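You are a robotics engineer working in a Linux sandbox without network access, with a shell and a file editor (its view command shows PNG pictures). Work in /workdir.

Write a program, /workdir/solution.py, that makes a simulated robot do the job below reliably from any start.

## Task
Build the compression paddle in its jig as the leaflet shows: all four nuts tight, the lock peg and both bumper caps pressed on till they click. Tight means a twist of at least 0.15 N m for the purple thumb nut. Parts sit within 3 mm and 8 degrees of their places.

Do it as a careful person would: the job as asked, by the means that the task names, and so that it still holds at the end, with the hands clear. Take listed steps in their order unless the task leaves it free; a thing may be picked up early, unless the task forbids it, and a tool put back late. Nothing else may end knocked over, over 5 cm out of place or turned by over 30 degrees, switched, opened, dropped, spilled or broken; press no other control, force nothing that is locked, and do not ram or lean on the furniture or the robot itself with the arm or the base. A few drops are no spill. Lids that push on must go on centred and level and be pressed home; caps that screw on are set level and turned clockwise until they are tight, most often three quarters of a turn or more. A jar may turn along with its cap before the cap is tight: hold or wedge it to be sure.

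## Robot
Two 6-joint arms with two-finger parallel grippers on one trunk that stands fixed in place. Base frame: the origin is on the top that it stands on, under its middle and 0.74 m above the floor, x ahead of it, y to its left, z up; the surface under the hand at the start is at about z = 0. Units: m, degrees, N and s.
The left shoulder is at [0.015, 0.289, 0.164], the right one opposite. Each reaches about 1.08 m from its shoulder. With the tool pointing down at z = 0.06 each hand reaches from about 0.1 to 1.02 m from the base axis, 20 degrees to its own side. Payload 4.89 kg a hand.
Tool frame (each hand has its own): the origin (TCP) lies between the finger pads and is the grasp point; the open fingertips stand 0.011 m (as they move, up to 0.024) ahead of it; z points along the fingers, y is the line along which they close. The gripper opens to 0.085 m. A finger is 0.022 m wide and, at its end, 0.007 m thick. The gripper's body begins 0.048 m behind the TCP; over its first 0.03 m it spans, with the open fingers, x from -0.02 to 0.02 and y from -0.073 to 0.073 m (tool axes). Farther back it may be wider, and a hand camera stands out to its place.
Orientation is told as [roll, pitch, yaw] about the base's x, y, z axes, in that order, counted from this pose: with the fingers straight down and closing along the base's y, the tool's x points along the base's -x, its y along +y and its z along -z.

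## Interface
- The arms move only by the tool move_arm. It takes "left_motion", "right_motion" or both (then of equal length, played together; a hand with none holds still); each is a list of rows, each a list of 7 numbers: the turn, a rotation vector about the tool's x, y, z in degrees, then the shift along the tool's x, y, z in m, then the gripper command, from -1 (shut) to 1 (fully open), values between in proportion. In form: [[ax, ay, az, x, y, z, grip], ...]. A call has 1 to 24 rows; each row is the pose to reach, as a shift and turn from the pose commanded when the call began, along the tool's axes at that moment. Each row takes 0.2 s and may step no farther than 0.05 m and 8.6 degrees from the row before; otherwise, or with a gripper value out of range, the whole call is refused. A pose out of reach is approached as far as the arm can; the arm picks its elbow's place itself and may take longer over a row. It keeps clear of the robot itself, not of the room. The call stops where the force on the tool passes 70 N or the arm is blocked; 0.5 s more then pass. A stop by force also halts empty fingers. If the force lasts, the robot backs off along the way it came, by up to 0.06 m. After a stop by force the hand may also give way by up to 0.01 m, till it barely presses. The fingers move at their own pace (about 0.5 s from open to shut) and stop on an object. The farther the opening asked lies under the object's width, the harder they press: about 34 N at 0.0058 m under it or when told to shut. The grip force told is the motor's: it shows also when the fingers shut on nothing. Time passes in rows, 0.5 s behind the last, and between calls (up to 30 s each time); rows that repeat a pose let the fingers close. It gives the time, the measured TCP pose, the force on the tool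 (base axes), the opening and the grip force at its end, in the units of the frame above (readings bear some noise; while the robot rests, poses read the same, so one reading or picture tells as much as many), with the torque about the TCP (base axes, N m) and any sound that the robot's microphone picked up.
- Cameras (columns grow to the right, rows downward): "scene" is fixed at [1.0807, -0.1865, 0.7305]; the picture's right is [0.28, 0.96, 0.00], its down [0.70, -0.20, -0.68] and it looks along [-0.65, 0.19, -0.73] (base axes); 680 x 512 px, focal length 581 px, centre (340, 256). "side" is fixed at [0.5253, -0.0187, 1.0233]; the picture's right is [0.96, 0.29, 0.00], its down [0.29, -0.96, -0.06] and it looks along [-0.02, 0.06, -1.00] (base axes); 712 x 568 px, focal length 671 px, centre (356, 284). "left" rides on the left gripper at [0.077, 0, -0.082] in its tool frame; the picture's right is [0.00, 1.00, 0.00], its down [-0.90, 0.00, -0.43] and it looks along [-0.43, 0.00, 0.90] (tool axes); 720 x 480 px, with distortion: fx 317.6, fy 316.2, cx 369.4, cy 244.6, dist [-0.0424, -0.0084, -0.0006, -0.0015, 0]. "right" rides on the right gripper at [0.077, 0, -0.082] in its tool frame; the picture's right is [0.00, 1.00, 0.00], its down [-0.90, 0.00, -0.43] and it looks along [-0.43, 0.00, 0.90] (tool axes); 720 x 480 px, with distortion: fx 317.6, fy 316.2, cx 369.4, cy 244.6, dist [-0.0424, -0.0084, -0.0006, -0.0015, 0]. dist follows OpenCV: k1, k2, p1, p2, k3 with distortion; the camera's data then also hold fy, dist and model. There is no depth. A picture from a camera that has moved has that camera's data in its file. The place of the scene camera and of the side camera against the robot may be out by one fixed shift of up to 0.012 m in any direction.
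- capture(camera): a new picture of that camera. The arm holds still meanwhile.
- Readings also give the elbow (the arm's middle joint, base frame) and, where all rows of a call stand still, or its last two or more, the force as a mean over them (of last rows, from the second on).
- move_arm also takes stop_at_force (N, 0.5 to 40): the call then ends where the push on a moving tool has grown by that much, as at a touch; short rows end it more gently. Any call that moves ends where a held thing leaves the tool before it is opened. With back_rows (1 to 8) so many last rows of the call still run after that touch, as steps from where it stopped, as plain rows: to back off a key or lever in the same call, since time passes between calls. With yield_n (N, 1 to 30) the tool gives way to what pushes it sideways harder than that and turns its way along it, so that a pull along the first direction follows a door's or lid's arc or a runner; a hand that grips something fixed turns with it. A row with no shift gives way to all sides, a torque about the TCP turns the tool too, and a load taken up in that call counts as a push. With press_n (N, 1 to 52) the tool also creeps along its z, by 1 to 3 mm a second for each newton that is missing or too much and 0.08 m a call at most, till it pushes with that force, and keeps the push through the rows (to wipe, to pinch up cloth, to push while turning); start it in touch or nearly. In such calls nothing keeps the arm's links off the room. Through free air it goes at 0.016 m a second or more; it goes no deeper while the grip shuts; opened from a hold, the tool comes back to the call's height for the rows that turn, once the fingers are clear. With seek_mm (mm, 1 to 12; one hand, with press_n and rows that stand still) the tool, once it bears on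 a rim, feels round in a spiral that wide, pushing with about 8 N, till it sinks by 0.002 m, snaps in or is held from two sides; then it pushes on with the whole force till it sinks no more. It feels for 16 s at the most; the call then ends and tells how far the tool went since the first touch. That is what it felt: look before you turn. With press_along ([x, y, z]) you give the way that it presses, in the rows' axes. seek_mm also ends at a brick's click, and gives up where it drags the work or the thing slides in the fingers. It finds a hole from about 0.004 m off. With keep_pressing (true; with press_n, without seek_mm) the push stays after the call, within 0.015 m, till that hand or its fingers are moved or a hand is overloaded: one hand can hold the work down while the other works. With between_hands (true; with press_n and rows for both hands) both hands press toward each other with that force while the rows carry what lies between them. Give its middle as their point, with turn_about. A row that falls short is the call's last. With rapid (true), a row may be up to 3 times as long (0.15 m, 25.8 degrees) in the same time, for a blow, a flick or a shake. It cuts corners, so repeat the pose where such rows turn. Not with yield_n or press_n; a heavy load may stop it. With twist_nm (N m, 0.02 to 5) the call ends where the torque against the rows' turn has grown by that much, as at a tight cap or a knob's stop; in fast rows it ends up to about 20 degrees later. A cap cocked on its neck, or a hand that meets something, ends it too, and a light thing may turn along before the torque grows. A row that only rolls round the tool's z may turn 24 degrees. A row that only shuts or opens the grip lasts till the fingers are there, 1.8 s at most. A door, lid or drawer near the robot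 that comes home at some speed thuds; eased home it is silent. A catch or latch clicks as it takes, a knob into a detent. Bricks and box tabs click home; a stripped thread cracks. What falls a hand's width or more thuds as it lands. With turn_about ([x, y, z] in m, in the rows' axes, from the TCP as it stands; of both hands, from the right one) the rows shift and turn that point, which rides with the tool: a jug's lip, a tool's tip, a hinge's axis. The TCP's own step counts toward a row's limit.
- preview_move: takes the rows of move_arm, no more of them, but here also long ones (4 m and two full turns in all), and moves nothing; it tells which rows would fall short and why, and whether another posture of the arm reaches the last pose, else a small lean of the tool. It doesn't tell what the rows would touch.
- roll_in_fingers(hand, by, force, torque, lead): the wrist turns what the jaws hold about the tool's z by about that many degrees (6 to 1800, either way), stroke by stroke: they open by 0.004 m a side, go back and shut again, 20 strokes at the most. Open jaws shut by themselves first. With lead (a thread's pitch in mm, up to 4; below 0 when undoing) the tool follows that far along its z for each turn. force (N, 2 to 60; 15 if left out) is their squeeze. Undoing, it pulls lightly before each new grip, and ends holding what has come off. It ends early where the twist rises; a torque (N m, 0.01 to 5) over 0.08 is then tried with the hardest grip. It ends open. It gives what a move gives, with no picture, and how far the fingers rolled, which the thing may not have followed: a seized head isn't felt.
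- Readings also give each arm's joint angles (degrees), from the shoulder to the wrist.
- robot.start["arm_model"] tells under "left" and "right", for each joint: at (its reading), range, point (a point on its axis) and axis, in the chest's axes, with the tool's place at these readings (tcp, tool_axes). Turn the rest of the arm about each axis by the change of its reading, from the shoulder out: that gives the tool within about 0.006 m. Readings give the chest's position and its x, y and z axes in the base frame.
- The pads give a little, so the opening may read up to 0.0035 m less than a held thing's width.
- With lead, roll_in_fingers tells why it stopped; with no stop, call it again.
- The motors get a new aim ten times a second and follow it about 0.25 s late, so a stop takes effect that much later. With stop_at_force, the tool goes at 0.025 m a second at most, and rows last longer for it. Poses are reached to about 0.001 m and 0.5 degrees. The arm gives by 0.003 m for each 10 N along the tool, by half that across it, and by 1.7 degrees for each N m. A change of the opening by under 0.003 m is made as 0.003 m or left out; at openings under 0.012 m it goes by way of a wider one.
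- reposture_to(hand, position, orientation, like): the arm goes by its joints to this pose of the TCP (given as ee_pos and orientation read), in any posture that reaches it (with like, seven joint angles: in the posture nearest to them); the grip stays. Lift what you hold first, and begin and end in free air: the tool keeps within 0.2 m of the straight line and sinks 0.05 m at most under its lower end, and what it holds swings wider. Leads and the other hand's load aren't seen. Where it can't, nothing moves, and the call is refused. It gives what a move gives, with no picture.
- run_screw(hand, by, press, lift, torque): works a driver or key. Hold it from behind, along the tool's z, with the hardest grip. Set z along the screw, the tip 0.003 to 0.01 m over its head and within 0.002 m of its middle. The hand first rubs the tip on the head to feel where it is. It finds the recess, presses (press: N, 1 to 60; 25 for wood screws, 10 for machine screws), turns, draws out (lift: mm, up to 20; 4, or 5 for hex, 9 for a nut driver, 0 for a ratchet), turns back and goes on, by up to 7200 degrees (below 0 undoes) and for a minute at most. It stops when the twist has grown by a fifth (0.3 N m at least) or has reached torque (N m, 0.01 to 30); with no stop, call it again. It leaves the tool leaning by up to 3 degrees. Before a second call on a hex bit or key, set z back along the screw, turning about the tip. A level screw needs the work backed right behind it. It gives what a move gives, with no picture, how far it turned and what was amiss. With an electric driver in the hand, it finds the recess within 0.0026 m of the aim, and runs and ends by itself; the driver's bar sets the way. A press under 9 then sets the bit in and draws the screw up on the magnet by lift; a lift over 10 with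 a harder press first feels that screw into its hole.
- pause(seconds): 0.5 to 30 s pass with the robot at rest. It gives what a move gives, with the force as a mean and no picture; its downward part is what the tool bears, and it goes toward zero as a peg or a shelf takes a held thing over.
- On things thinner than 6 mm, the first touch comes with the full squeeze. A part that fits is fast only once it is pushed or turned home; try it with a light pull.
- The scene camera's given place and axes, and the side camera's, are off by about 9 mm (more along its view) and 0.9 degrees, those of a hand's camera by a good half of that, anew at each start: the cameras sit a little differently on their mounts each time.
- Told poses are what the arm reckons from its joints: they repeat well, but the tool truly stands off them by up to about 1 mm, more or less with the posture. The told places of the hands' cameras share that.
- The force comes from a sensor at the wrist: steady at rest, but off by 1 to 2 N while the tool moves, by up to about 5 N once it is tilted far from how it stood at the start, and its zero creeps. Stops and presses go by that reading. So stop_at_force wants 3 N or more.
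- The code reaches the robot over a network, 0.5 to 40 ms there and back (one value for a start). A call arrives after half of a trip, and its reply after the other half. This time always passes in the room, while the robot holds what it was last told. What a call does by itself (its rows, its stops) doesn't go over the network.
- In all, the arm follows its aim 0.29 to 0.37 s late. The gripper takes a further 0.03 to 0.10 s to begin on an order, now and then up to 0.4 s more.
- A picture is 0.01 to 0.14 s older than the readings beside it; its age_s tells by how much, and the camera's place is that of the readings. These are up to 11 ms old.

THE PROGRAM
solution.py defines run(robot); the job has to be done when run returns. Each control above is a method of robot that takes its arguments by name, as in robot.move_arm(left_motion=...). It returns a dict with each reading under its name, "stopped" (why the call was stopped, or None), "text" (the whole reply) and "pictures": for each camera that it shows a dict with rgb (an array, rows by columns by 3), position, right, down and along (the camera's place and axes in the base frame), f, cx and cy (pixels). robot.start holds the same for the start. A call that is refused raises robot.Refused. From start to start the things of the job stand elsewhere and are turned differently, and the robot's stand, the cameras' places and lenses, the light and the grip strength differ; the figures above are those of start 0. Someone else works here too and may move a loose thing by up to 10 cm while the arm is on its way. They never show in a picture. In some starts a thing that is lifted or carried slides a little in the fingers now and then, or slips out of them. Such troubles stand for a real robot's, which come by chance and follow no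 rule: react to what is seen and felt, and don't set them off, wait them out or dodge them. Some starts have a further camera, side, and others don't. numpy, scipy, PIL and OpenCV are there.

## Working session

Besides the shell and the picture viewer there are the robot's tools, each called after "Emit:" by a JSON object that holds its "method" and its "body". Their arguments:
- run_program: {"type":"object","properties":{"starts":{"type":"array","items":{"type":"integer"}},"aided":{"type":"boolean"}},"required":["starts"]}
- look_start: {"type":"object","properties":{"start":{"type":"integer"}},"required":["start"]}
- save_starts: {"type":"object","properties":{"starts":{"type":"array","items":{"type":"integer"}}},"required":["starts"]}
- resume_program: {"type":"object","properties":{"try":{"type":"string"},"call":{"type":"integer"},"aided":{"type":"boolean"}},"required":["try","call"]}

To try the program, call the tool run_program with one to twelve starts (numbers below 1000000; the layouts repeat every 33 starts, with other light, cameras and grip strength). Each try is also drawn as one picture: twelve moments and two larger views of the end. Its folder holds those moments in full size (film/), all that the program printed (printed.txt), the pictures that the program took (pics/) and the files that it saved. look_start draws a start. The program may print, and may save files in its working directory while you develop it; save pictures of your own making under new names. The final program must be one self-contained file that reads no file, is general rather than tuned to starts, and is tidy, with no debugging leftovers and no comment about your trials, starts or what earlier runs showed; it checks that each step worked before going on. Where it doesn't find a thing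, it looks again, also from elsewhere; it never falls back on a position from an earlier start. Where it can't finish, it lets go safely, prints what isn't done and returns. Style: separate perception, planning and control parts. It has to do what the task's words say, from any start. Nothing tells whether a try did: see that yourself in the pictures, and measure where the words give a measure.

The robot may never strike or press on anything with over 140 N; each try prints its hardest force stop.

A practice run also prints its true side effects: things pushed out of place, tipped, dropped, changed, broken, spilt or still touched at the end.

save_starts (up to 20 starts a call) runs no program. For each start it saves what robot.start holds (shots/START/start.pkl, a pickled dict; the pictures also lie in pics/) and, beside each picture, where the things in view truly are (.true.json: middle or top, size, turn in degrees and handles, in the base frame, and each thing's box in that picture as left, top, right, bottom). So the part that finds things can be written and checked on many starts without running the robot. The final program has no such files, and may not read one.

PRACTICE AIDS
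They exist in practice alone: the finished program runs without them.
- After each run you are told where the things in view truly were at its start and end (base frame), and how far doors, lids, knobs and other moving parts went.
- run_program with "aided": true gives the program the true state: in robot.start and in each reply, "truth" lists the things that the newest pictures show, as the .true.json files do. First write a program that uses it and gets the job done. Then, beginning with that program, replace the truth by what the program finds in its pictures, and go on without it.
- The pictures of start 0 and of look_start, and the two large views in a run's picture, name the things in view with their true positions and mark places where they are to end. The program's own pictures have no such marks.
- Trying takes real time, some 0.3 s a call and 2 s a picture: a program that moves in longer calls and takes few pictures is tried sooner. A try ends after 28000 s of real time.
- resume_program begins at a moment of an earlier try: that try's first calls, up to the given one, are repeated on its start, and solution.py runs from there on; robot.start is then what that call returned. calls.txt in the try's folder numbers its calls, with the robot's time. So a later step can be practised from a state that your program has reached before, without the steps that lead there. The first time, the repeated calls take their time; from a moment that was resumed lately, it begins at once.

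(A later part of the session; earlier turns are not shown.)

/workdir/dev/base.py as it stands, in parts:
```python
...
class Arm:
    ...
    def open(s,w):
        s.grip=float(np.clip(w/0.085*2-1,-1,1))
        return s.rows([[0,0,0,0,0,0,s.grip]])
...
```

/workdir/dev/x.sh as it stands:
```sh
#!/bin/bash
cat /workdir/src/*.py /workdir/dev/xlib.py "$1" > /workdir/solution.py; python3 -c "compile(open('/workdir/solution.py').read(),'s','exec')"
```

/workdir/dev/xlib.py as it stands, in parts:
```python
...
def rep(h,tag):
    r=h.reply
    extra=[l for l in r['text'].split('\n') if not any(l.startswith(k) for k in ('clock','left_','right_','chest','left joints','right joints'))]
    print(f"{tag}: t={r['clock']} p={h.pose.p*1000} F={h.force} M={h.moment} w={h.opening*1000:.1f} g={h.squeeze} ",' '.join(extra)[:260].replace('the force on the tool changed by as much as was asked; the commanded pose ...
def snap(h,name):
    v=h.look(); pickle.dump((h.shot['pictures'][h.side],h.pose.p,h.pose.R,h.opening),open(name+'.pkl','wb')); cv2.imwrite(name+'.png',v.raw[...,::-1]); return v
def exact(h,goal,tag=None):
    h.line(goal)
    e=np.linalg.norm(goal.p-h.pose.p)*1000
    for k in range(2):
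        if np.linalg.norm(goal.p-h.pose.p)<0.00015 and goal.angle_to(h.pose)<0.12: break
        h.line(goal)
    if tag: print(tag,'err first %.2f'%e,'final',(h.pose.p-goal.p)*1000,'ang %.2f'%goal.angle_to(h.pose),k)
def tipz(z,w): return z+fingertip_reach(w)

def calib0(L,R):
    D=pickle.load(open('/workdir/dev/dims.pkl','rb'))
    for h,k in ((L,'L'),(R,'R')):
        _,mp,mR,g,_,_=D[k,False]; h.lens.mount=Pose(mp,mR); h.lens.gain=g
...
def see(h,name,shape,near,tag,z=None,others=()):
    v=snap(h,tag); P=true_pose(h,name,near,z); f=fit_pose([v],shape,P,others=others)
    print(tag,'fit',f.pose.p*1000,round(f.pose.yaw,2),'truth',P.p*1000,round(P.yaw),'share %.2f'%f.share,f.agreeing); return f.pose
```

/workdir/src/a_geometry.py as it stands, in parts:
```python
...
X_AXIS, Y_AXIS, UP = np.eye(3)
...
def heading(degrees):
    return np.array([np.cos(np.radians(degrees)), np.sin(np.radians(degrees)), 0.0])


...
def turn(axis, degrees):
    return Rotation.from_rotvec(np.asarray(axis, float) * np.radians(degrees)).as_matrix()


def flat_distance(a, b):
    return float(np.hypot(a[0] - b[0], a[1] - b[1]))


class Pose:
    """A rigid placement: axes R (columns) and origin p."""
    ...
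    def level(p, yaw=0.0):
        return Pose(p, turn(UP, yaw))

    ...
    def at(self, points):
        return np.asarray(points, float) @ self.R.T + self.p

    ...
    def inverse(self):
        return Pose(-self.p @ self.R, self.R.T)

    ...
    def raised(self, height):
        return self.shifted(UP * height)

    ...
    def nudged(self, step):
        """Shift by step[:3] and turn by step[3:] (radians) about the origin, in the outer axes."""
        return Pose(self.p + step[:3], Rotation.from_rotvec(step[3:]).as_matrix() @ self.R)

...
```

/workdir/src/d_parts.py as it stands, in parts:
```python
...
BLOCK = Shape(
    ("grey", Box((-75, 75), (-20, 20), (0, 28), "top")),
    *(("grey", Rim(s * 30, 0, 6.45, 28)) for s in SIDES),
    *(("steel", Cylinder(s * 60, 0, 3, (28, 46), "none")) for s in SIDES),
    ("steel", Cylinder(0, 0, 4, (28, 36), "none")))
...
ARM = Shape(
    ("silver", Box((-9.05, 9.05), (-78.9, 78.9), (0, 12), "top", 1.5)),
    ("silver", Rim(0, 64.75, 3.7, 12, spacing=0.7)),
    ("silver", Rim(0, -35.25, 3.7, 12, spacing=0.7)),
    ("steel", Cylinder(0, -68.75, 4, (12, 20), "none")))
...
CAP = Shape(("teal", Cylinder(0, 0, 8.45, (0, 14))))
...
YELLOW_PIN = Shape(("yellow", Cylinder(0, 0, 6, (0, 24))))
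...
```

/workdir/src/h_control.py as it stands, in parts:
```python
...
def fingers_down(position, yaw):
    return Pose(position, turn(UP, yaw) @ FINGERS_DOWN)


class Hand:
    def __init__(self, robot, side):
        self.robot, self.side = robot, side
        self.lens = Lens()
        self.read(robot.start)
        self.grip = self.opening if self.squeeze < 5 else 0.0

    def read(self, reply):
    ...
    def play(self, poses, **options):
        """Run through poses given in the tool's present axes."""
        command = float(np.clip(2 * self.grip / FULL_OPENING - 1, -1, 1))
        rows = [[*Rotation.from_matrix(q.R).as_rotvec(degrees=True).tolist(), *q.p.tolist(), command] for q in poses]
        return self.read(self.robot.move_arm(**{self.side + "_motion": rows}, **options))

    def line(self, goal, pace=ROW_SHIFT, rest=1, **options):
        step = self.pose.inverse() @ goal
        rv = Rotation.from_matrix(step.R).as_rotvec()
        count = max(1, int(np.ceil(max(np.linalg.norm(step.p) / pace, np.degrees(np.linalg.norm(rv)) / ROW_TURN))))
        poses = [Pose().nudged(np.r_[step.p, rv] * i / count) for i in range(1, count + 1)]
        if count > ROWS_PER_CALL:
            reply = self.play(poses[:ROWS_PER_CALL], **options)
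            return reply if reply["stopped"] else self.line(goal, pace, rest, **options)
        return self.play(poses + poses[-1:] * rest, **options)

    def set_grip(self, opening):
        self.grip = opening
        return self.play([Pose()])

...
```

Emit:
{"method": "resume_program", "body": {"try": "007_start0", "call": 153, "aided": true}}

```text
start 0: the program ran to its end; ended at 373 s after 37 calls; force stops 0; side effects: none; picture: runs/008_start0/film.png
truly, at the start (base frame, m): black paddle jig middle [0.387, -0.049, 0.018], turned 56.0 degrees; grey carrier block middle [0.504, -0.26, 0.027], turned 135.0 degrees; clear spot cup middle [0.143, 0.09, 0.027], turned 136.0 degrees; silver side arm middle [0.544, -0.199, 0.014], turned -135.0 degrees; red coding pin middle [0.624, -0.004, 0.006], turned 132.0 degrees; silver side arm middle [0.585, -0.158, 0.014], turned -135.0 degrees; yellow coding pin middle [0.68, -0.129, 0.016], turned 143.0 degrees; purple thumb nut middle [0.265, 0.121, 0.011], turned 136.0 degrees; purple thumb nut middle [0.184, 0.264, 0.011], turned -35.0 degrees; purple thumb nut middle [0.312, 0.17, 0.011], turned 136.0 degrees; purple thumb nut middle [0.22, 0.29, 0.011], turned -110.0 degrees; teal bumper cap middle [0.741, -0.227, 0.007], turned -81.0 degrees; teal bumper cap middle [0.679, -0.084, 0.007], turned 128.0 degrees; steel lock peg middle [0.211, 0.222, 0.013], turned -10.0 degrees; paddle arm tray middle [0.573, -0.191, 0.006], turned 135.0 degrees; paddle leaflet middle [0.197, -0.214, 0.133], turned 134.0 degrees
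truly, at the end (base frame, m): black paddle jig middle [0.387, -0.049, 0.018], turned 56.0 degrees; grey carrier block middle [0.34, -0.017, 0.033], turned -124.0 degrees; clear spot cup middle [0.422, -0.072, 0.033], turned -124.0 degrees; silver side arm middle [0.427, -0.003, 0.048], turned 56.0 degrees; red coding pin middle [0.624, -0.004, 0.006], turned 132.0 degrees; silver side arm middle [0.36, -0.103, 0.048], turned 56.0 degrees; yellow coding pin middle [0.68, -0.129, 0.016], turned 143.0 degrees; purple thumb nut middle [0.374, 0.033, 0.057], turned 127.0 degrees; purple thumb nut middle [0.184, 0.264, 0.011], turned -35.0 degrees; purple thumb nut middle [0.312, 0.17, 0.011], turned 136.0 degrees; purple thumb nut middle [0.22, 0.29, 0.011], turned -110.0 degrees; teal bumper cap middle [0.741, -0.227, 0.007], turned -81.0 degrees; teal bumper cap middle [0.679, -0.084, 0.007], turned 128.0 degrees; steel lock peg middle [0.211, 0.219, 0.013], turned -82.0 degrees; paddle leaflet middle [0.197, -0.214, 0.133], turned 134.0 degrees; paddle arm tray middle [0.573, -0.191, 0.006], turned 135.0 degrees
roll: t=289.4 p=[373.7  33.4  78.1] F=[-0.6 -0.5 -0.8] M=[ 0.07 -0.07  0.  ] w=36.0 g=0.1  fingers rolled: 720.0 strokes: 6
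[ 35.1  11.6   0.  120.1 132.   89.5   1. ] [('stopped', None), ('clock', 289.4), ('fingers rolled', 720.0), ('strokes', 6), ('pictures', {})]
{'centre': [0.374, 0.033, 0.059], 'yaw': 146.0, 'tilt': 0, 'foot_top_z': [0.052, 0.066]}
roll: t=339.9 p=[372.3  33.9  76.2] F=[-1.1 -0.4 -0.2] M=[ 0.07 -0.14  0.  ] w=36.0 g=0.1  fingers rolled: 720.0 strokes: 6
[ 34.9  11.5   0.  120.7 132.6  89.    1.3] [('stopped', None), ('clock', 339.9), ('fingers rolled', 720.0), ('strokes', 6), ('pictures', {})]
{'centre': [0.373, 0.033, 0.057], 'yaw': 148.0, 'tilt': 0, 'foot_top_z': [0.05, 0.064]}
roll: t=353.8 p=[373.7  33.1  76.2] F=[-0.6 -0.4  0.1] M=[ 0.08 -0.07  0.  ] w=36.4 g=0.0  fingers rolled: 45.0 strokes: 2 stopped: the twist at the wrist rose to the torque asked for
[ 34.9  11.8   0.  120.  131.8  89.1   5.3] [('stopped', 'the twist at the wrist rose to the torque asked for'), ('clock', 353.8), ('fingers rolled', 45.0), ('strokes', 2), ('pictures', {})]
{'centre': [0.374, 0.033, 0.057], 'yaw': 127.0, 'tilt': 0, 'foot_top_z': [0.05, 0.064]}
0 [ 0.02  0.4  -0.07] [-0.05  0.03 -0.29] [ 0.33  0.32 -1.57]
1 [ 0.17  0.24 -0.16] [ 0.18 -0.15 -0.48] [ 0.53  0.39 -1.93]
2 [ 0.58  0.35 -0.55] [ 0.11  0.05 -0.37] [ 0.24  0.36 -1.85]
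0 [-0.03  0.21 -0.  ] [-0.11  0.02 -0.04] [ 0.41  0.18 -1.56]
1 [ 0.5   0.04 -0.61] [-0.2   0.09 -0.18] [ 0.5   0.42 -1.6 ]
2 [ 0.7   0.25 -0.7 ] [-0.06 -0.03 -0.09] [ 0.27  0.23 -1.79]
0 [-0.21 -0.14 -0.43] [-0.12 -0.1  -0.38] [ 0.28  0.29 -1.73]
1 [ 0.55 -0.52 -0.32] [-0.01 -0.11 -0.19] [ 0.49  0.21 -1.93]
2 [ 0.41  0.03 -0.34] [ 0.03  0.01 -0.37] [ 0.28  0.44 -1.76]
0 [ 0.01 -0.05  0.07] [-0.06  0.05 -0.09] [ 0.33  0.42 -1.91]
1 [ 0.57  0.19 -0.53] [ 0.09  0.08 -0.44] [ 0.29  0.67 -1.98]
2 [ 0.17 -0.38 -0.46] [-0.01  0.2  -0.28] [ 0.29  0.27 -1.69]
0 [ 0.15 -0.12 -0.6 ] [-0.12 -0.06 -0.26] [ 0.41  0.46 -1.84]
1 [ 0.29 -0.26 -0.35] [ 0.08  0.08 -0.32] [ 0.21  0.41 -1.81]
std [0.27 0.27 0.23 0.1  0.09 0.13 0.1  0.12 0.13]
```

```bash
cd /workdir; head -12 runs/008_start0/printed.txt | cut -c1-420
```

```text
roll: t=289.4 p=[373.7  33.4  78.1] F=[-0.6 -0.5 -0.8] M=[ 0.07 -0.07  0.  ] w=36.0 g=0.1  fingers rolled: 720.0 strokes: 6
[ 35.1  11.6   0.  120.1 132.   89.5   1. ] [('stopped', None), ('clock', 289.4), ('fingers rolled', 720.0), ('strokes', 6), ('pictures', {})]
{'centre': [0.374, 0.033, 0.059], 'yaw': 146.0, 'tilt': 0, 'foot_top_z': [0.052, 0.066]}
roll: t=339.9 p=[372.3  33.9  76.2] F=[-1.1 -0.4 -0.2] M=[ 0.07 -0.14  0.  ] w=36.0 g=0.1  fingers rolled: 720.0 strokes: 6
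[ 34.9  11.5   0.  120.7 132.6  89.    1.3] [('stopped', None), ('clock', 339.9), ('fingers rolled', 720.0), ('strokes', 6), ('pictures', {})]
{'centre': [0.373, 0.033, 0.057], 'yaw': 148.0, 'tilt': 0, 'foot_top_z': [0.05, 0.064]}
roll: t=353.8 p=[373.7  33.1  76.2] F=[-0.6 -0.4  0.1] M=[ 0.08 -0.07  0.  ] w=36.4 g=0.0  fingers rolled: 45.0 strokes: 2 stopped: the twist at the wrist rose to the torque asked for
[ 34.9  11.8   0.  120.  131.8  89.1   5.3] [('stopped', 'the twist at the wrist rose to the torque asked for'), ('clock', 353.8), ('fingers rolled', 45.0), ('strokes', 2), ('pictures', {})]
{'centre': [0.374, 0.033, 0.057], 'yaw': 127.0, 'tilt': 0, 'foot_top_z': [0.05, 0.064]}
0 [ 0.02  0.4  -0.07] [-0.05  0.03 -0.29] [ 0.33  0.32 -1.57]
1 [ 0.17  0.24 -0.16] [ 0.18 -0.15 -0.48] [ 0.53  0.39 -1.93]
2 [ 0.58  0.35 -0.55] [ 0.11  0.05 -0.37] [ 0.24  0.36 -1.85]
```

```bash
cd /workdir
python3 - <<'E'
p='/workdir/src/h_control.py'; s=open(p).read()
s=s.replace('''        self.read(robot.start)
''','''        self.read(robot.start)
        self.aim = self.pose
''')
s=s.replace('''        return self.read(self.robot.move_arm(**{self.side + "_motion": rows}, **options))''','''        reply = self.read(self.robot.move_arm(**{self.side + "_motion": rows}, **options))
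        self.aim = self.aim @ poses[-1]
        if reply["stopped"] or "press_n" in options:
            self.aim = self.pose
        elif np.linalg.norm(poses[-1].p) > 0.02:
            self.aim = self.aim.nudged(0.4 * np.r_[self.pose.p - self.aim.p, Rotation.from_matrix(self.pose.R @ self.aim.R.T).as_rotvec()])
        return reply''')
s=s.replace("step = self.pose.inverse() @ goal","step = self.aim.inverse() @ goal")
open(p,'w').write(s)
p='/workdir/dev/xlib.py'; s=open(p).read()
a=s.index('def exact'); b=s.index('def tipz')
s=s[:a]+'''def exact(h,goal,tag=None):
    h.line(goal)
def tru(h,name,near):
    t=min([t for t in h.shot['truth'] if name in t['name']],key=lambda t:flat_distance(t['centre'],near)); return {k:t[k] for k in t if k not in('name','size')}
'''+s[b:]
open(p,'w').write(s)
E
cat > dev/e6.py <<'E'
def run(robot):
    L=Hand(robot,'left'); R=Hand(robot,'right'); calib0(L,R)
    J=Pose.level((.3866,-.0486,0),55.7)
    # peg
    L.set_grip(0.036)
    p=np.array([.2107,.2193,.004]); a=heading(-10.5); yaw=-10.5+180-360
    L.line(fingers_down((0.3,0.15,0.12),-100)); L.line(fingers_down((*(p+a*0.0)[:2],0.07),yaw)); rep(L,'over peg'); print(L.joints); snap(L,'peg_lying')
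    side=np.cross(UP,a)
    Rt=turn(side,30)@fingers_down(p,yaw).R
    print('tool z',Rt[:,2],'tool x',Rt[:,0])
    bottom=p-a*0.015+UP*0.009
    tip=p-a*0.015+a*0.012+UP*0.007
    G=Pose(tip-Rt[:,2]*0.024,Rt)
    L.line(G.raised(0.03)); print(L.joints); snap(L,'peg_tilt'); L.line(G,pace=0.005,stop_at_force=5); rep(L,'peg down')
    L.set_grip(0); rep(L,'peg grip')
    P=Pose(bottom,np.c_[side,np.cross(a,side),a]); held=L.pose.inverse()@P
    L.line(G.raised(0.1)); snap(L,'peg_held_tilt')
    spot=np.array([0.2,0.13,0.004])
    # upright with the tool pointing toward the arm's base
    best=None
    for y in range(0,360,5):
        T=Pose.level(spot,y)@held.inverse(); sc=T.R[:,2]@heading(150)
        if best is None or sc>best[0]: best=(sc,T)
    T=best[1]; print('tool z',T.R[:,2],'tool x',T.R[:,0],T.p)
    L.line(T.raised(0.08)); print(L.joints); rep(L,'upright'); L.line(T.raised(0.006)); snap(L,'peg_up'); robot.capture(camera='scene')
    L.line(T.raised(-0.003),pace=0.002,stop_at_force=4); rep(L,'peg stand'); print(T.p*1000)
    L.set_grip(0.034); L.line(L.aim.raised(0.06)); snap(L,'peg_stood'); print(tru(L,'peg',spot))
    yaw=-34.3-90
    L.line(fingers_down((*spot[:2],0.12),yaw)); L.line(fingers_down((*spot[:2],0.065),yaw)); snap(L,'peg_stand_hover')
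    z=tipz(0.004+0.005,0.018)
    L.line(fingers_down((*spot[:2],z),yaw+90),pace=0.005,stop_at_force=5); L.set_grip(0); rep(L,'centre'); L.set_grip(0.036)
    L.line(fingers_down((*spot[:2],z),yaw)); L.set_grip(0); rep(L,'peg grip'); zc=L.pose.p[2]-0.004
    L.line(fingers_down((*spot[:2],0.12),yaw)); snap(L,'peg_held')
    T=J.at((0,.057,.038)); yaw=J.yaw-180
    L.line(fingers_down((*T[:2],0.12),yaw)); L.line(fingers_down((*T[:2],T[2]+zc+0.025),yaw)); B=see(L,'block',BLOCK,T,'peg_over',.010); T=B.at((0,0,.028))
    L.line(fingers_down((*T[:2],T[2]+zc+0.011),yaw))
    L.line(fingers_down((*T[:2],T[2]+zc-0.003),yaw),pace=0.002,stop_at_force=5); rep(L,'peg set'); print('gap',(L.pose.p[2]-zc-T[2])*1000)
    for f in (10,20,30,40):
        L.play([Pose()]*8,press_n=f); rep(L,f'press {f}'); snap(L,f'peg_press{f}'); print('gap',(L.pose.p[2]-zc-T[2])*1000,tru(L,'peg',T))
        if 'click' in L.reply['text']: break
    L.set_grip(0.034); rep(L,'open'); L.line(fingers_down((*T[:2],0.12),yaw)); snap(L,'peg_done'); print(tru(L,'peg',T))
    L.line(fingers_down((0.45,0.4,0.3),0))
    # yellow pin
    p=(.68,-.129); yaw=45
    R.set_grip(0.03); R.line(fingers_down((*p,0.065),yaw)); P=see(R,'yellow',YELLOW_PIN,p,'pin_hover',.004); p=P.p[:2]
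    R.line(fingers_down((*p,0.06),yaw)); R.line(fingers_down((*p,tipz(0.004+0.015,0.012)),yaw),pace=0.005,stop_at_force=5); R.set_grip(0); rep(R,'pin grip'); zc=R.pose.p[2]-0.004
    R.line(fingers_down((*p,0.13),yaw)); snap(R,'pin_held')
    T=J.at((0.03,.057,.038)); yaw=J.yaw
    R.line(fingers_down((*T[:2],0.13),yaw)); R.line(fingers_down((*T[:2],T[2]+zc+0.025),yaw)); B=see(R,'block',BLOCK,T,'pin_over',.010); T=B.at((-0.03,0,.028))
    R.line(fingers_down((*T[:2],T[2]+zc+0.003),yaw))
    R.line(fingers_down((*T[:2],T[2]+zc-0.016),yaw),pace=0.002,stop_at_force=5); rep(R,'pin set'); print('gap',(R.pose.p[2]-zc-T[2])*1000)
    R.set_grip(0.024); R.line(fingers_down((*T[:2],0.12),yaw)); snap(R,'pin_done'); print(tru(R,'yellow',T))
    # cap
    p=(.741,-.227); yaw=45
    R.set_grip(0.034); R.line(fingers_down((*p,0.12),yaw)); R.line(fingers_down((*p,0.06),yaw)); P=see(R,'cap',CAP,p,'cap_hover',0); p=P.p[:2]
    R.line(fingers_down((*p,0.05),yaw)); R.line(fingers_down((*p,tipz(0.003,0.017)),yaw),pace=0.005,stop_at_force=5); R.set_grip(0); rep(R,'cap grip'); zc=R.pose.p[2]
    R.line(fingers_down((*p,0.13),yaw)); snap(R,'cap_held')
    T=J.at((0.06,-.0765,.05)); yaw=J.yaw-90
    R.line(fingers_down((*T[:2],0.13),yaw)); R.line(fingers_down((*T[:2],T[2]+zc+0.03),yaw)); B=see(R,'side arm',ARM,T,'cap_over',.038); T=B.at((0,-.06875,.012))
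    R.line(fingers_down((*T[:2],T[2]+zc+0.011),yaw))
    R.line(fingers_down((*T[:2],T[2]+zc-0.003),yaw),pace=0.002,stop_at_force=5); rep(R,'cap set'); print('gap',(R.pose.p[2]-zc-T[2])*1000)
    for f in (10,20,30,40):
        R.play([Pose()]*8,press_n=f); rep(R,f'press {f}'); snap(R,f'cap_press{f}'); print('gap',(R.pose.p[2]-zc-T[2])*1000,tru(R,'cap',T))
        if 'click' in R.reply['text']: break
    R.set_grip(0.03); rep(R,'open'); R.line(fingers_down((*T[:2],0.12),yaw)); snap(R,'cap_done'); print(tru(R,'cap',T))
E
dev/x.sh dev/e6.py; tail -1 runs/008_start0/calls.txt
```

```text
190 372.6 s capture
```

Emit:
{"method": "resume_program", "body": {"try": "008_start0", "call": 190, "aided": true}}

```text
start 0: the program ran to its end; ended at 481 s after 87 calls; force stops 0; side effects: none; picture: runs/009_start0/film.png
truly, at the start (base frame, m): black paddle jig middle [0.387, -0.049, 0.018], turned 56.0 degrees; grey carrier block middle [0.504, -0.26, 0.027], turned 135.0 degrees; clear spot cup middle [0.143, 0.09, 0.027], turned 136.0 degrees; silver side arm middle [0.544, -0.199, 0.014], turned -135.0 degrees; red coding pin middle [0.624, -0.004, 0.006], turned 132.0 degrees; silver side arm middle [0.585, -0.158, 0.014], turned -135.0 degrees; yellow coding pin middle [0.68, -0.129, 0.016], turned 143.0 degrees; purple thumb nut middle [0.265, 0.121, 0.011], turned 136.0 degrees; purple thumb nut middle [0.184, 0.264, 0.011], turned -35.0 degrees; purple thumb nut middle [0.312, 0.17, 0.011], turned 136.0 degrees; purple thumb nut middle [0.22, 0.29, 0.011], turned -110.0 degrees; teal bumper cap middle [0.741, -0.227, 0.007], turned -81.0 degrees; teal bumper cap middle [0.679, -0.084, 0.007], turned 128.0 degrees; steel lock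 peg middle [0.211, 0.222, 0.013], turned -10.0 degrees; paddle arm tray middle [0.573, -0.191, 0.006], turned 135.0 degrees; paddle leaflet middle [0.197, -0.214, 0.133], turned 134.0 degrees
truly, at the end (base frame, m): black paddle jig middle [0.387, -0.049, 0.018], turned 56.0 degrees; grey carrier block middle [0.34, -0.016, 0.033], turned -124.0 degrees; clear spot cup middle [0.422, -0.072, 0.033], turned -124.0 degrees; silver side arm middle [0.428, -0.002, 0.048], turned 56.0 degrees; red coding pin middle [0.624, -0.004, 0.006], turned 132.0 degrees; silver side arm middle [0.361, -0.103, 0.048], turned 57.0 degrees; yellow coding pin middle [0.358, 0.009, 0.039], turned 154.0 degrees; purple thumb nut middle [0.374, 0.033, 0.057], turned 127.0 degrees; purple thumb nut middle [0.184, 0.264, 0.011], turned -35.0 degrees; purple thumb nut middle [0.312, 0.17, 0.011], turned 136.0 degrees; purple thumb nut middle [0.22, 0.29, 0.011], turned -110.0 degrees; teal bumper cap middle [0.484, -0.041, 0.057], turned -156.0 degrees; teal bumper cap middle [0.679, -0.084, 0.007], turned 128.0 degrees; steel lock peg middle [0.34, -0.017, 0.057], turned -12.0 degrees; paddle arm tray middle [0.573, -0.191, 0.006], turned 135.0 degrees; paddle leaflet middle [0.212, -0.203, 0.133], turned 135.0 degrees
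] w=17.7 g=33.6  
gap -4.599999009610757 {'centre': [0.34, -0.018, 0.057], 'yaw': -12.0, 'tilt': 4, 'foot_top_z': [0.041, 0.072]}
press 40: t=426.6 p=[340.  -17.3  62.1] F=[-10.4   5.7  40.1] M=[0.22 0.12 0.04] w=17.7 g=33.6  
gap -4.599999009610757 {'centre': [0.34, -0.018, 0.057], 'yaw': -12.0, 'tilt': 4, 'foot_top_z': [0.041, 0.072]}
open: t=428.5 p=[339.9 -17.3  62.3] F=[-0.8  0.1 -0.1] M=[ 0.   -0.11  0.03] w=34.0 g=0.1  
{'centre': [0.34, -0.018, 0.057], 'yaw': -12.0, 'tilt': 4, 'foot_top_z': [0.041, 0.073]}
pin_hover fit [ 679.06 -129.97    4.  ] 143.0 truth [ 680. -129.    4.] 143 share 0.82 82
pin grip: t=441.3 p=[ 679.5 -130.    43.2] F=[-0.3 -0.4  0.7] M=[ 0.06 -0.04  0.02] w=12.1 g=34.0  
pin_over fit [340.36 -16.93  10.  ] -124.4 truth [340. -17.  10.] -124 share 0.92 198
pin set: t=449.8 p=[357.5   7.2  66.1] F=[-0.4  0.3  0.6] M=[-0.02 -0.06  0.04] w=12.1 g=34.3  stopped in row 9 (right hand): TOUCH
gap -11.099992674636086
{'centre': [0.357, 0.008, 0.039], 'yaw': 154.0, 'tilt': 0, 'foot_top_z': [0.027, 0.051]}
cap_hover fit [ 740.67 -227.77   -0.  ] -81.0 truth [ 741. -227.    0.] -81 share 0.81 81
cap grip: t=461.3 p=[ 741.  -228.    26.7] F=[-0.2 -0.2  0.9] M=[ 0.04 -0.02  0.04] w=14.8 g=33.6  
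cap_over fit [427.04  -2.8   38.  ] 55.8 truth [428.  -3.  38.] 56 share 0.95 188
cap set: t=469.1 p=[484.  -41.   82.2] F=[-0.8  0.9 -0.4] M=[-0.04 -0.03  0.02] w=16.8 g=33.8  stopped in row 5 (right hand): TOUCH
gap 5.500000286063914
press 10: t=471.3 p=[484.6 -40.7  76.2] F=[-0.3  0.3  9. ] M=[ 0.1  -0.1   0.02] w=16.8 g=33.7  
gap -0.4999997139360779 {'centre': [0.485, -0.041, 0.057], 'yaw': -160.0, 'tilt': 0, 'foot_top_z': [0.049, 0.064]}
press 20: t=473.6 p=[485.5 -40.1  72.9] F=[-1.2  1.4 19.9] M=[ 0.13 -0.02  0.01] w=16.8 g=33.9  heard: snap
gap -3.7999997139360753 {'centre': [0.486, -0.04, 0.054], 'yaw': -159.0, 'tilt': 3, 'foot_top_z': [0.046, 0.061]}
press 30: t=475.8 p=[486.6 -40.9  69.6] F=[-0.3 -3.3 29.6] M=[-0.02  0.01  0.04] w=16.3 g=33.7  
gap -7.099999713936087 {'centre': [0.487, -0.041, 0.052], 'yaw': -157.0, 'tilt': 6, 'foot_top_z': [0.044, 0.06]}
press 40: t=478.0 p=[486.3 -41.   68.4] F=[-3.6 -5.9 40.4] M=[0.08 0.32 0.36] w=17.2 g=34.4  
gap -8.29999971393608 {'centre': [0.487, -0.041, 0.053], 'yaw': -156.0, 'tilt': 5, 'foot_top_z': [0.045, 0.061]}
open: t=479.9 p=[486.3 -41.5  69.1] F=[-0.3 -0.7  0.1] M=[ 0.12 -0.04  0.01] w=29.6 g=0.1  
{'centre': [0.484, -0.041, 0.057], 'yaw': -156.0, 'tilt': 0, 'foot_top_z': [0.05, 0.064]}
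```

```bash
cd /workdir; head -32 runs/009_start0/printed.txt | cut -c1-330
```

```text
over peg: t=379.2 p=[211.1 219.1  70.2] F=[-0.4  0.   0. ] M=[ 0.02 -0.06  0.  ] w=36.4 g=0.0  
[  20.4  -30.1    0.   154.2  124.1   89.6 -170.3]
tool z [-0.49  0.09 -0.87] tool x [ 0.85 -0.16 -0.5 ]
[  17.1   -5.6    0.   138.4  102.9   86.9 -174.4]
peg down: t=383.1 p=[219.4 217.1  32.1] F=[-0.8 -0.4 -0.6] M=[ 0.09  0.02 -0.04] w=36.4 g=0.0  
peg grip: t=384.1 p=[219.5 217.   32.3] F=[-0.7 -0.6  0.2] M=[ 0.09  0.02 -0.05] w=18.0 g=33.8  
tool z [-0.75  0.43 -0.5 ] tool x [-0.43  0.25  0.87] [0.22 0.12 0.03]
[ 35.3  21.    0.  107.5  68.7  85.4   2.7]
upright: t=391.1 p=[216.7 120.7 108.7] F=[-0.6 -0.8 -2.6] M=[ 0.21  0.3  -0.18] w=18.0 g=33.7  
peg stand: t=394.0 p=[217.2 120.8  28.5] F=[-0.3 -0.9 -1.2] M=[ 0.21  0.28 -0.15] w=18.0 g=34.1  stopped in row 6 (left hand): TOUCH
[217.04 120.92  28.07]
{'centre': [0.202, 0.13, 0.019], 'yaw': -16.0, 'tilt': 0, 'foot_top_z': [0.004, 0.034]}
centre: t=405.3 p=[200.4 130.   33.1] F=[-1.3  0.2 -0.2] M=[-0.01 -0.18  0.  ] w=18.0 g=33.7  
peg grip: t=410.7 p=[200.3 130.1  32.7] F=[-0.8  0.2 -0.7] M=[ 0.   -0.11  0.01] w=17.7 g=33.7  
peg_over fit [339.74 -16.84  10.  ] -124.2 truth [340. -17.  10.] -124 share 0.70 125
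peg set: t=417.7 p=[339.8 -17.2  73.2] F=[-0.3 -0.6  0.1] M=[ 0.01 -0.11  0.01] w=17.7 g=33.9  stopped in row 5 (left hand): TOUCH
gap 6.500000990389242
press 10: t=419.9 p=[339.9 -17.4  72.7] F=[-2.   1.4  7.8] M=[ 0.06 -0.04  0.01] w=17.7 g=34.1  
gap 6.000000990389241 {'centre': [0.34, -0.017, 0.059], 'yaw': -17.0, 'tilt': 1, 'foot_top_z': [0.044, 0.074]}
press 20: t=422.1 p=[339.6 -17.5  68.7] F=[-4.9  3.6 17.3] M=[ 0.09  0.   -0.02] w=17.7 g=33.5  
gap 2.0000009903892377 {'centre': [0.34, -0.018, 0.057], 'yaw': -14.0, 'tilt': 3, 'foot_top_z': [0.042, 0.073]}
press 30: t=424.4 p=[339.9 -17.3  62.1] F=[-8.3  3.8 29.8] M=[0.16 0.06 0.03] w=17.7 g=33.6  
gap -4.599999009610757 {'centre': [0.34, -0.018, 0.057], 'yaw': -12.0, 'tilt': 4, 'foot_top_z': [0.041, 0.072]}
press 40: t=426.6 p=[340.  -17.3  62.1] F=[-10.4   5.7  40.1] M=[0.22 0.12 0.04] w=17.7 g=33.6  
gap -4.599999009610757 {'centre': [0.34, -0.018, 0.057], 'yaw': -12.0, 'tilt': 4, 'foot_top_z': [0.041, 0.072]}
open: t=428.5 p=[339.9 -17.3  62.3] F=[-0.8  0.1 -0.1] M=[ 0.   -0.11  0.03] w=34.0 g=0.1  
{'centre': [0.34, -0.018, 0.057], 'yaw': -12.0, 'tilt': 4, 'foot_top_z': [0.041, 0.073]}
pin_hover fit [ 679.06 -129.97    4.  ] 143.0 truth [ 680. -129.    4.] 143 share 0.82 82
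pin grip: t=441.3 p=[ 679.5 -130.    43.2] F=[-0.3 -0.4  0.7] M=[ 0.06 -0.04  0.02] w=12.1 g=34.0  
pin_over fit [340.36 -16.93  10.  ] -124.4 truth [340. -17.  10.] -124 share 0.92 198
pin set: t=449.8 p=[357.5   7.2  66.1] F=[-0.4  0.3  0.6] M=[-0.02 -0.06  0.04] w=12.1 g=34.3  stopped in row 9 (right hand): TOUCH
gap -11.099992674636086
```

```bash
cd /workdir && ls -la . src dev runs && wc -l src/*.py dev/*.py
```

```text
.:
total 68
drwxr-xr-x  8 agent agent  4096 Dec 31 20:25 .
drwxr-xr-x 22 root  root   4096 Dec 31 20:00 ..
drwxr-xr-x  2 agent agent  4096 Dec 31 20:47 dev
drwxr-xr-x  2 agent agent  4096 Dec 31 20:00 pics
drwxr-xr-x  9 agent agent  4096 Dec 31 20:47 runs
drwxr-xr-x 40 agent agent  4096 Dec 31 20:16 shots
-rw-r--r--  1 agent agent 31255 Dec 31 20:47 solution.py
drwxr-xr-x  2 agent agent  4096 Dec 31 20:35 src
drwxr-xr-x  3 agent agent  4096 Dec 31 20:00 start0

dev:
total 5620
drwxr-xr-x 2 agent agent    4096 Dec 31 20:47 .
drwxr-xr-x 8 agent agent    4096 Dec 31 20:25 ..
-rw-r--r-- 1 agent agent    2147 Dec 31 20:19 base.py
-rw-r--r-- 1 agent agent    1301 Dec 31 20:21 cam.py
-rw-r--r-- 1 agent agent     732 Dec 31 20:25 colstat.py
-rw-r--r-- 1 agent agent   15945 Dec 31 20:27 dims.pkl
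-rw-r--r-- 1 agent agent    7754 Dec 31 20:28 dims.py
-rw-r--r-- 1 agent agent     910 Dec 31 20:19 e1.py
-rw-r--r-- 1 agent agent    1817 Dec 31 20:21 e2.py
-rw-r--r-- 1 agent agent    3603 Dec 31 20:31 e3.py
-rw-r--r-- 1 agent agent    2337 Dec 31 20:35 e4.py
-rw-r--r-- 1 agent agent    1421 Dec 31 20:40 e5.py
-rw-r--r-- 1 agent agent    4777 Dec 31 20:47 e6.py
-rw-r--r-- 1 agent agent    1316 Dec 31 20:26 lib.py
-rw-r--r-- 1 agent agent 2433921 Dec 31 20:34 m.png
-rw-r--r-- 1 agent agent 3218706 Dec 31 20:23 m2.png
-rw-r--r-- 1 agent agent     616 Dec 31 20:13 mont.py
-rw-r--r-- 1 agent agent     733 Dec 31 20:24 ortho.py
-rw-r--r-- 1 agent agent     902 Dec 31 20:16 tab.py
-rwxr-xr-x 1 agent agent     153 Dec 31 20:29 x.sh
-rw-r--r-- 1 agent agent    1794 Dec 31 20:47 xlib.py

runs:
total 36
drwxr-xr-x 9 agent agent 4096 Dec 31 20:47 .
drwxr-xr-x 8 agent agent 4096 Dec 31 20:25 ..
drwxr-xr-x 4 agent agent 4096 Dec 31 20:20 003_start0
drwxr-xr-x 4 agent agent 4096 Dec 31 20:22 004_start0
drwxr-xr-x 4 agent agent 4096 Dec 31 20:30 005_start0
drwxr-xr-x 4 agent agent 4096 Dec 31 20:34 006_start0
drwxr-xr-x 4 agent agent 4096 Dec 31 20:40 007_start0
drwxr-xr-x 4 agent agent 4096 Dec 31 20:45 008_start0
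drwxr-xr-x 4 agent agent 4096 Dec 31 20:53 009_start0

src:
total 48
drwxr-xr-x 2 agent agent 4096 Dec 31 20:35 .
drwxr-xr-x 8 agent agent 4096 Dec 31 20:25 ..
-rw-r--r-- 1 agent agent  101 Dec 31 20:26 0_head.py
-rw-r--r-- 1 agent agent 2192 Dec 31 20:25 a_geometry.py
-rw-r--r-- 1 agent agent 6844 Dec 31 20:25 b_shapes.py
-rw-r--r-- 1 agent agent 1973 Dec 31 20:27 bb_colour.py
-rw-r--r-- 1 agent agent 7396 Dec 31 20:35 c_view.py
-rw-r--r-- 1 agent agent 1818 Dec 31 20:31 d_parts.py
-rw-r--r-- 1 agent agent 1668 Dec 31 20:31 e_fit.py
-rw-r--r-- 1 agent agent 2692 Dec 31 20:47 h_control.py
    4 src/0_head.py
   79 src/a_geometry.py
  151 src/b_shapes.py
   47 src/bb_colour.py
  154 src/c_view.py
   31 src/d_parts.py
   36 src/e_fit.py
   58 src/h_control.py
   42 dev/base.py
   26 dev/cam.py
   13 dev/colstat.py
  107 dev/dims.py
   17 dev/e1.py
   37 dev/e2.py
   43 dev/e3.py
   34 dev/e4.py
   21 dev/e5.py
   65 dev/e6.py
   26 dev/lib.py
   12 dev/mont.py
   13 dev/ortho.py
   20 dev/tab.py
   26 dev/xlib.py
 1062 total
```

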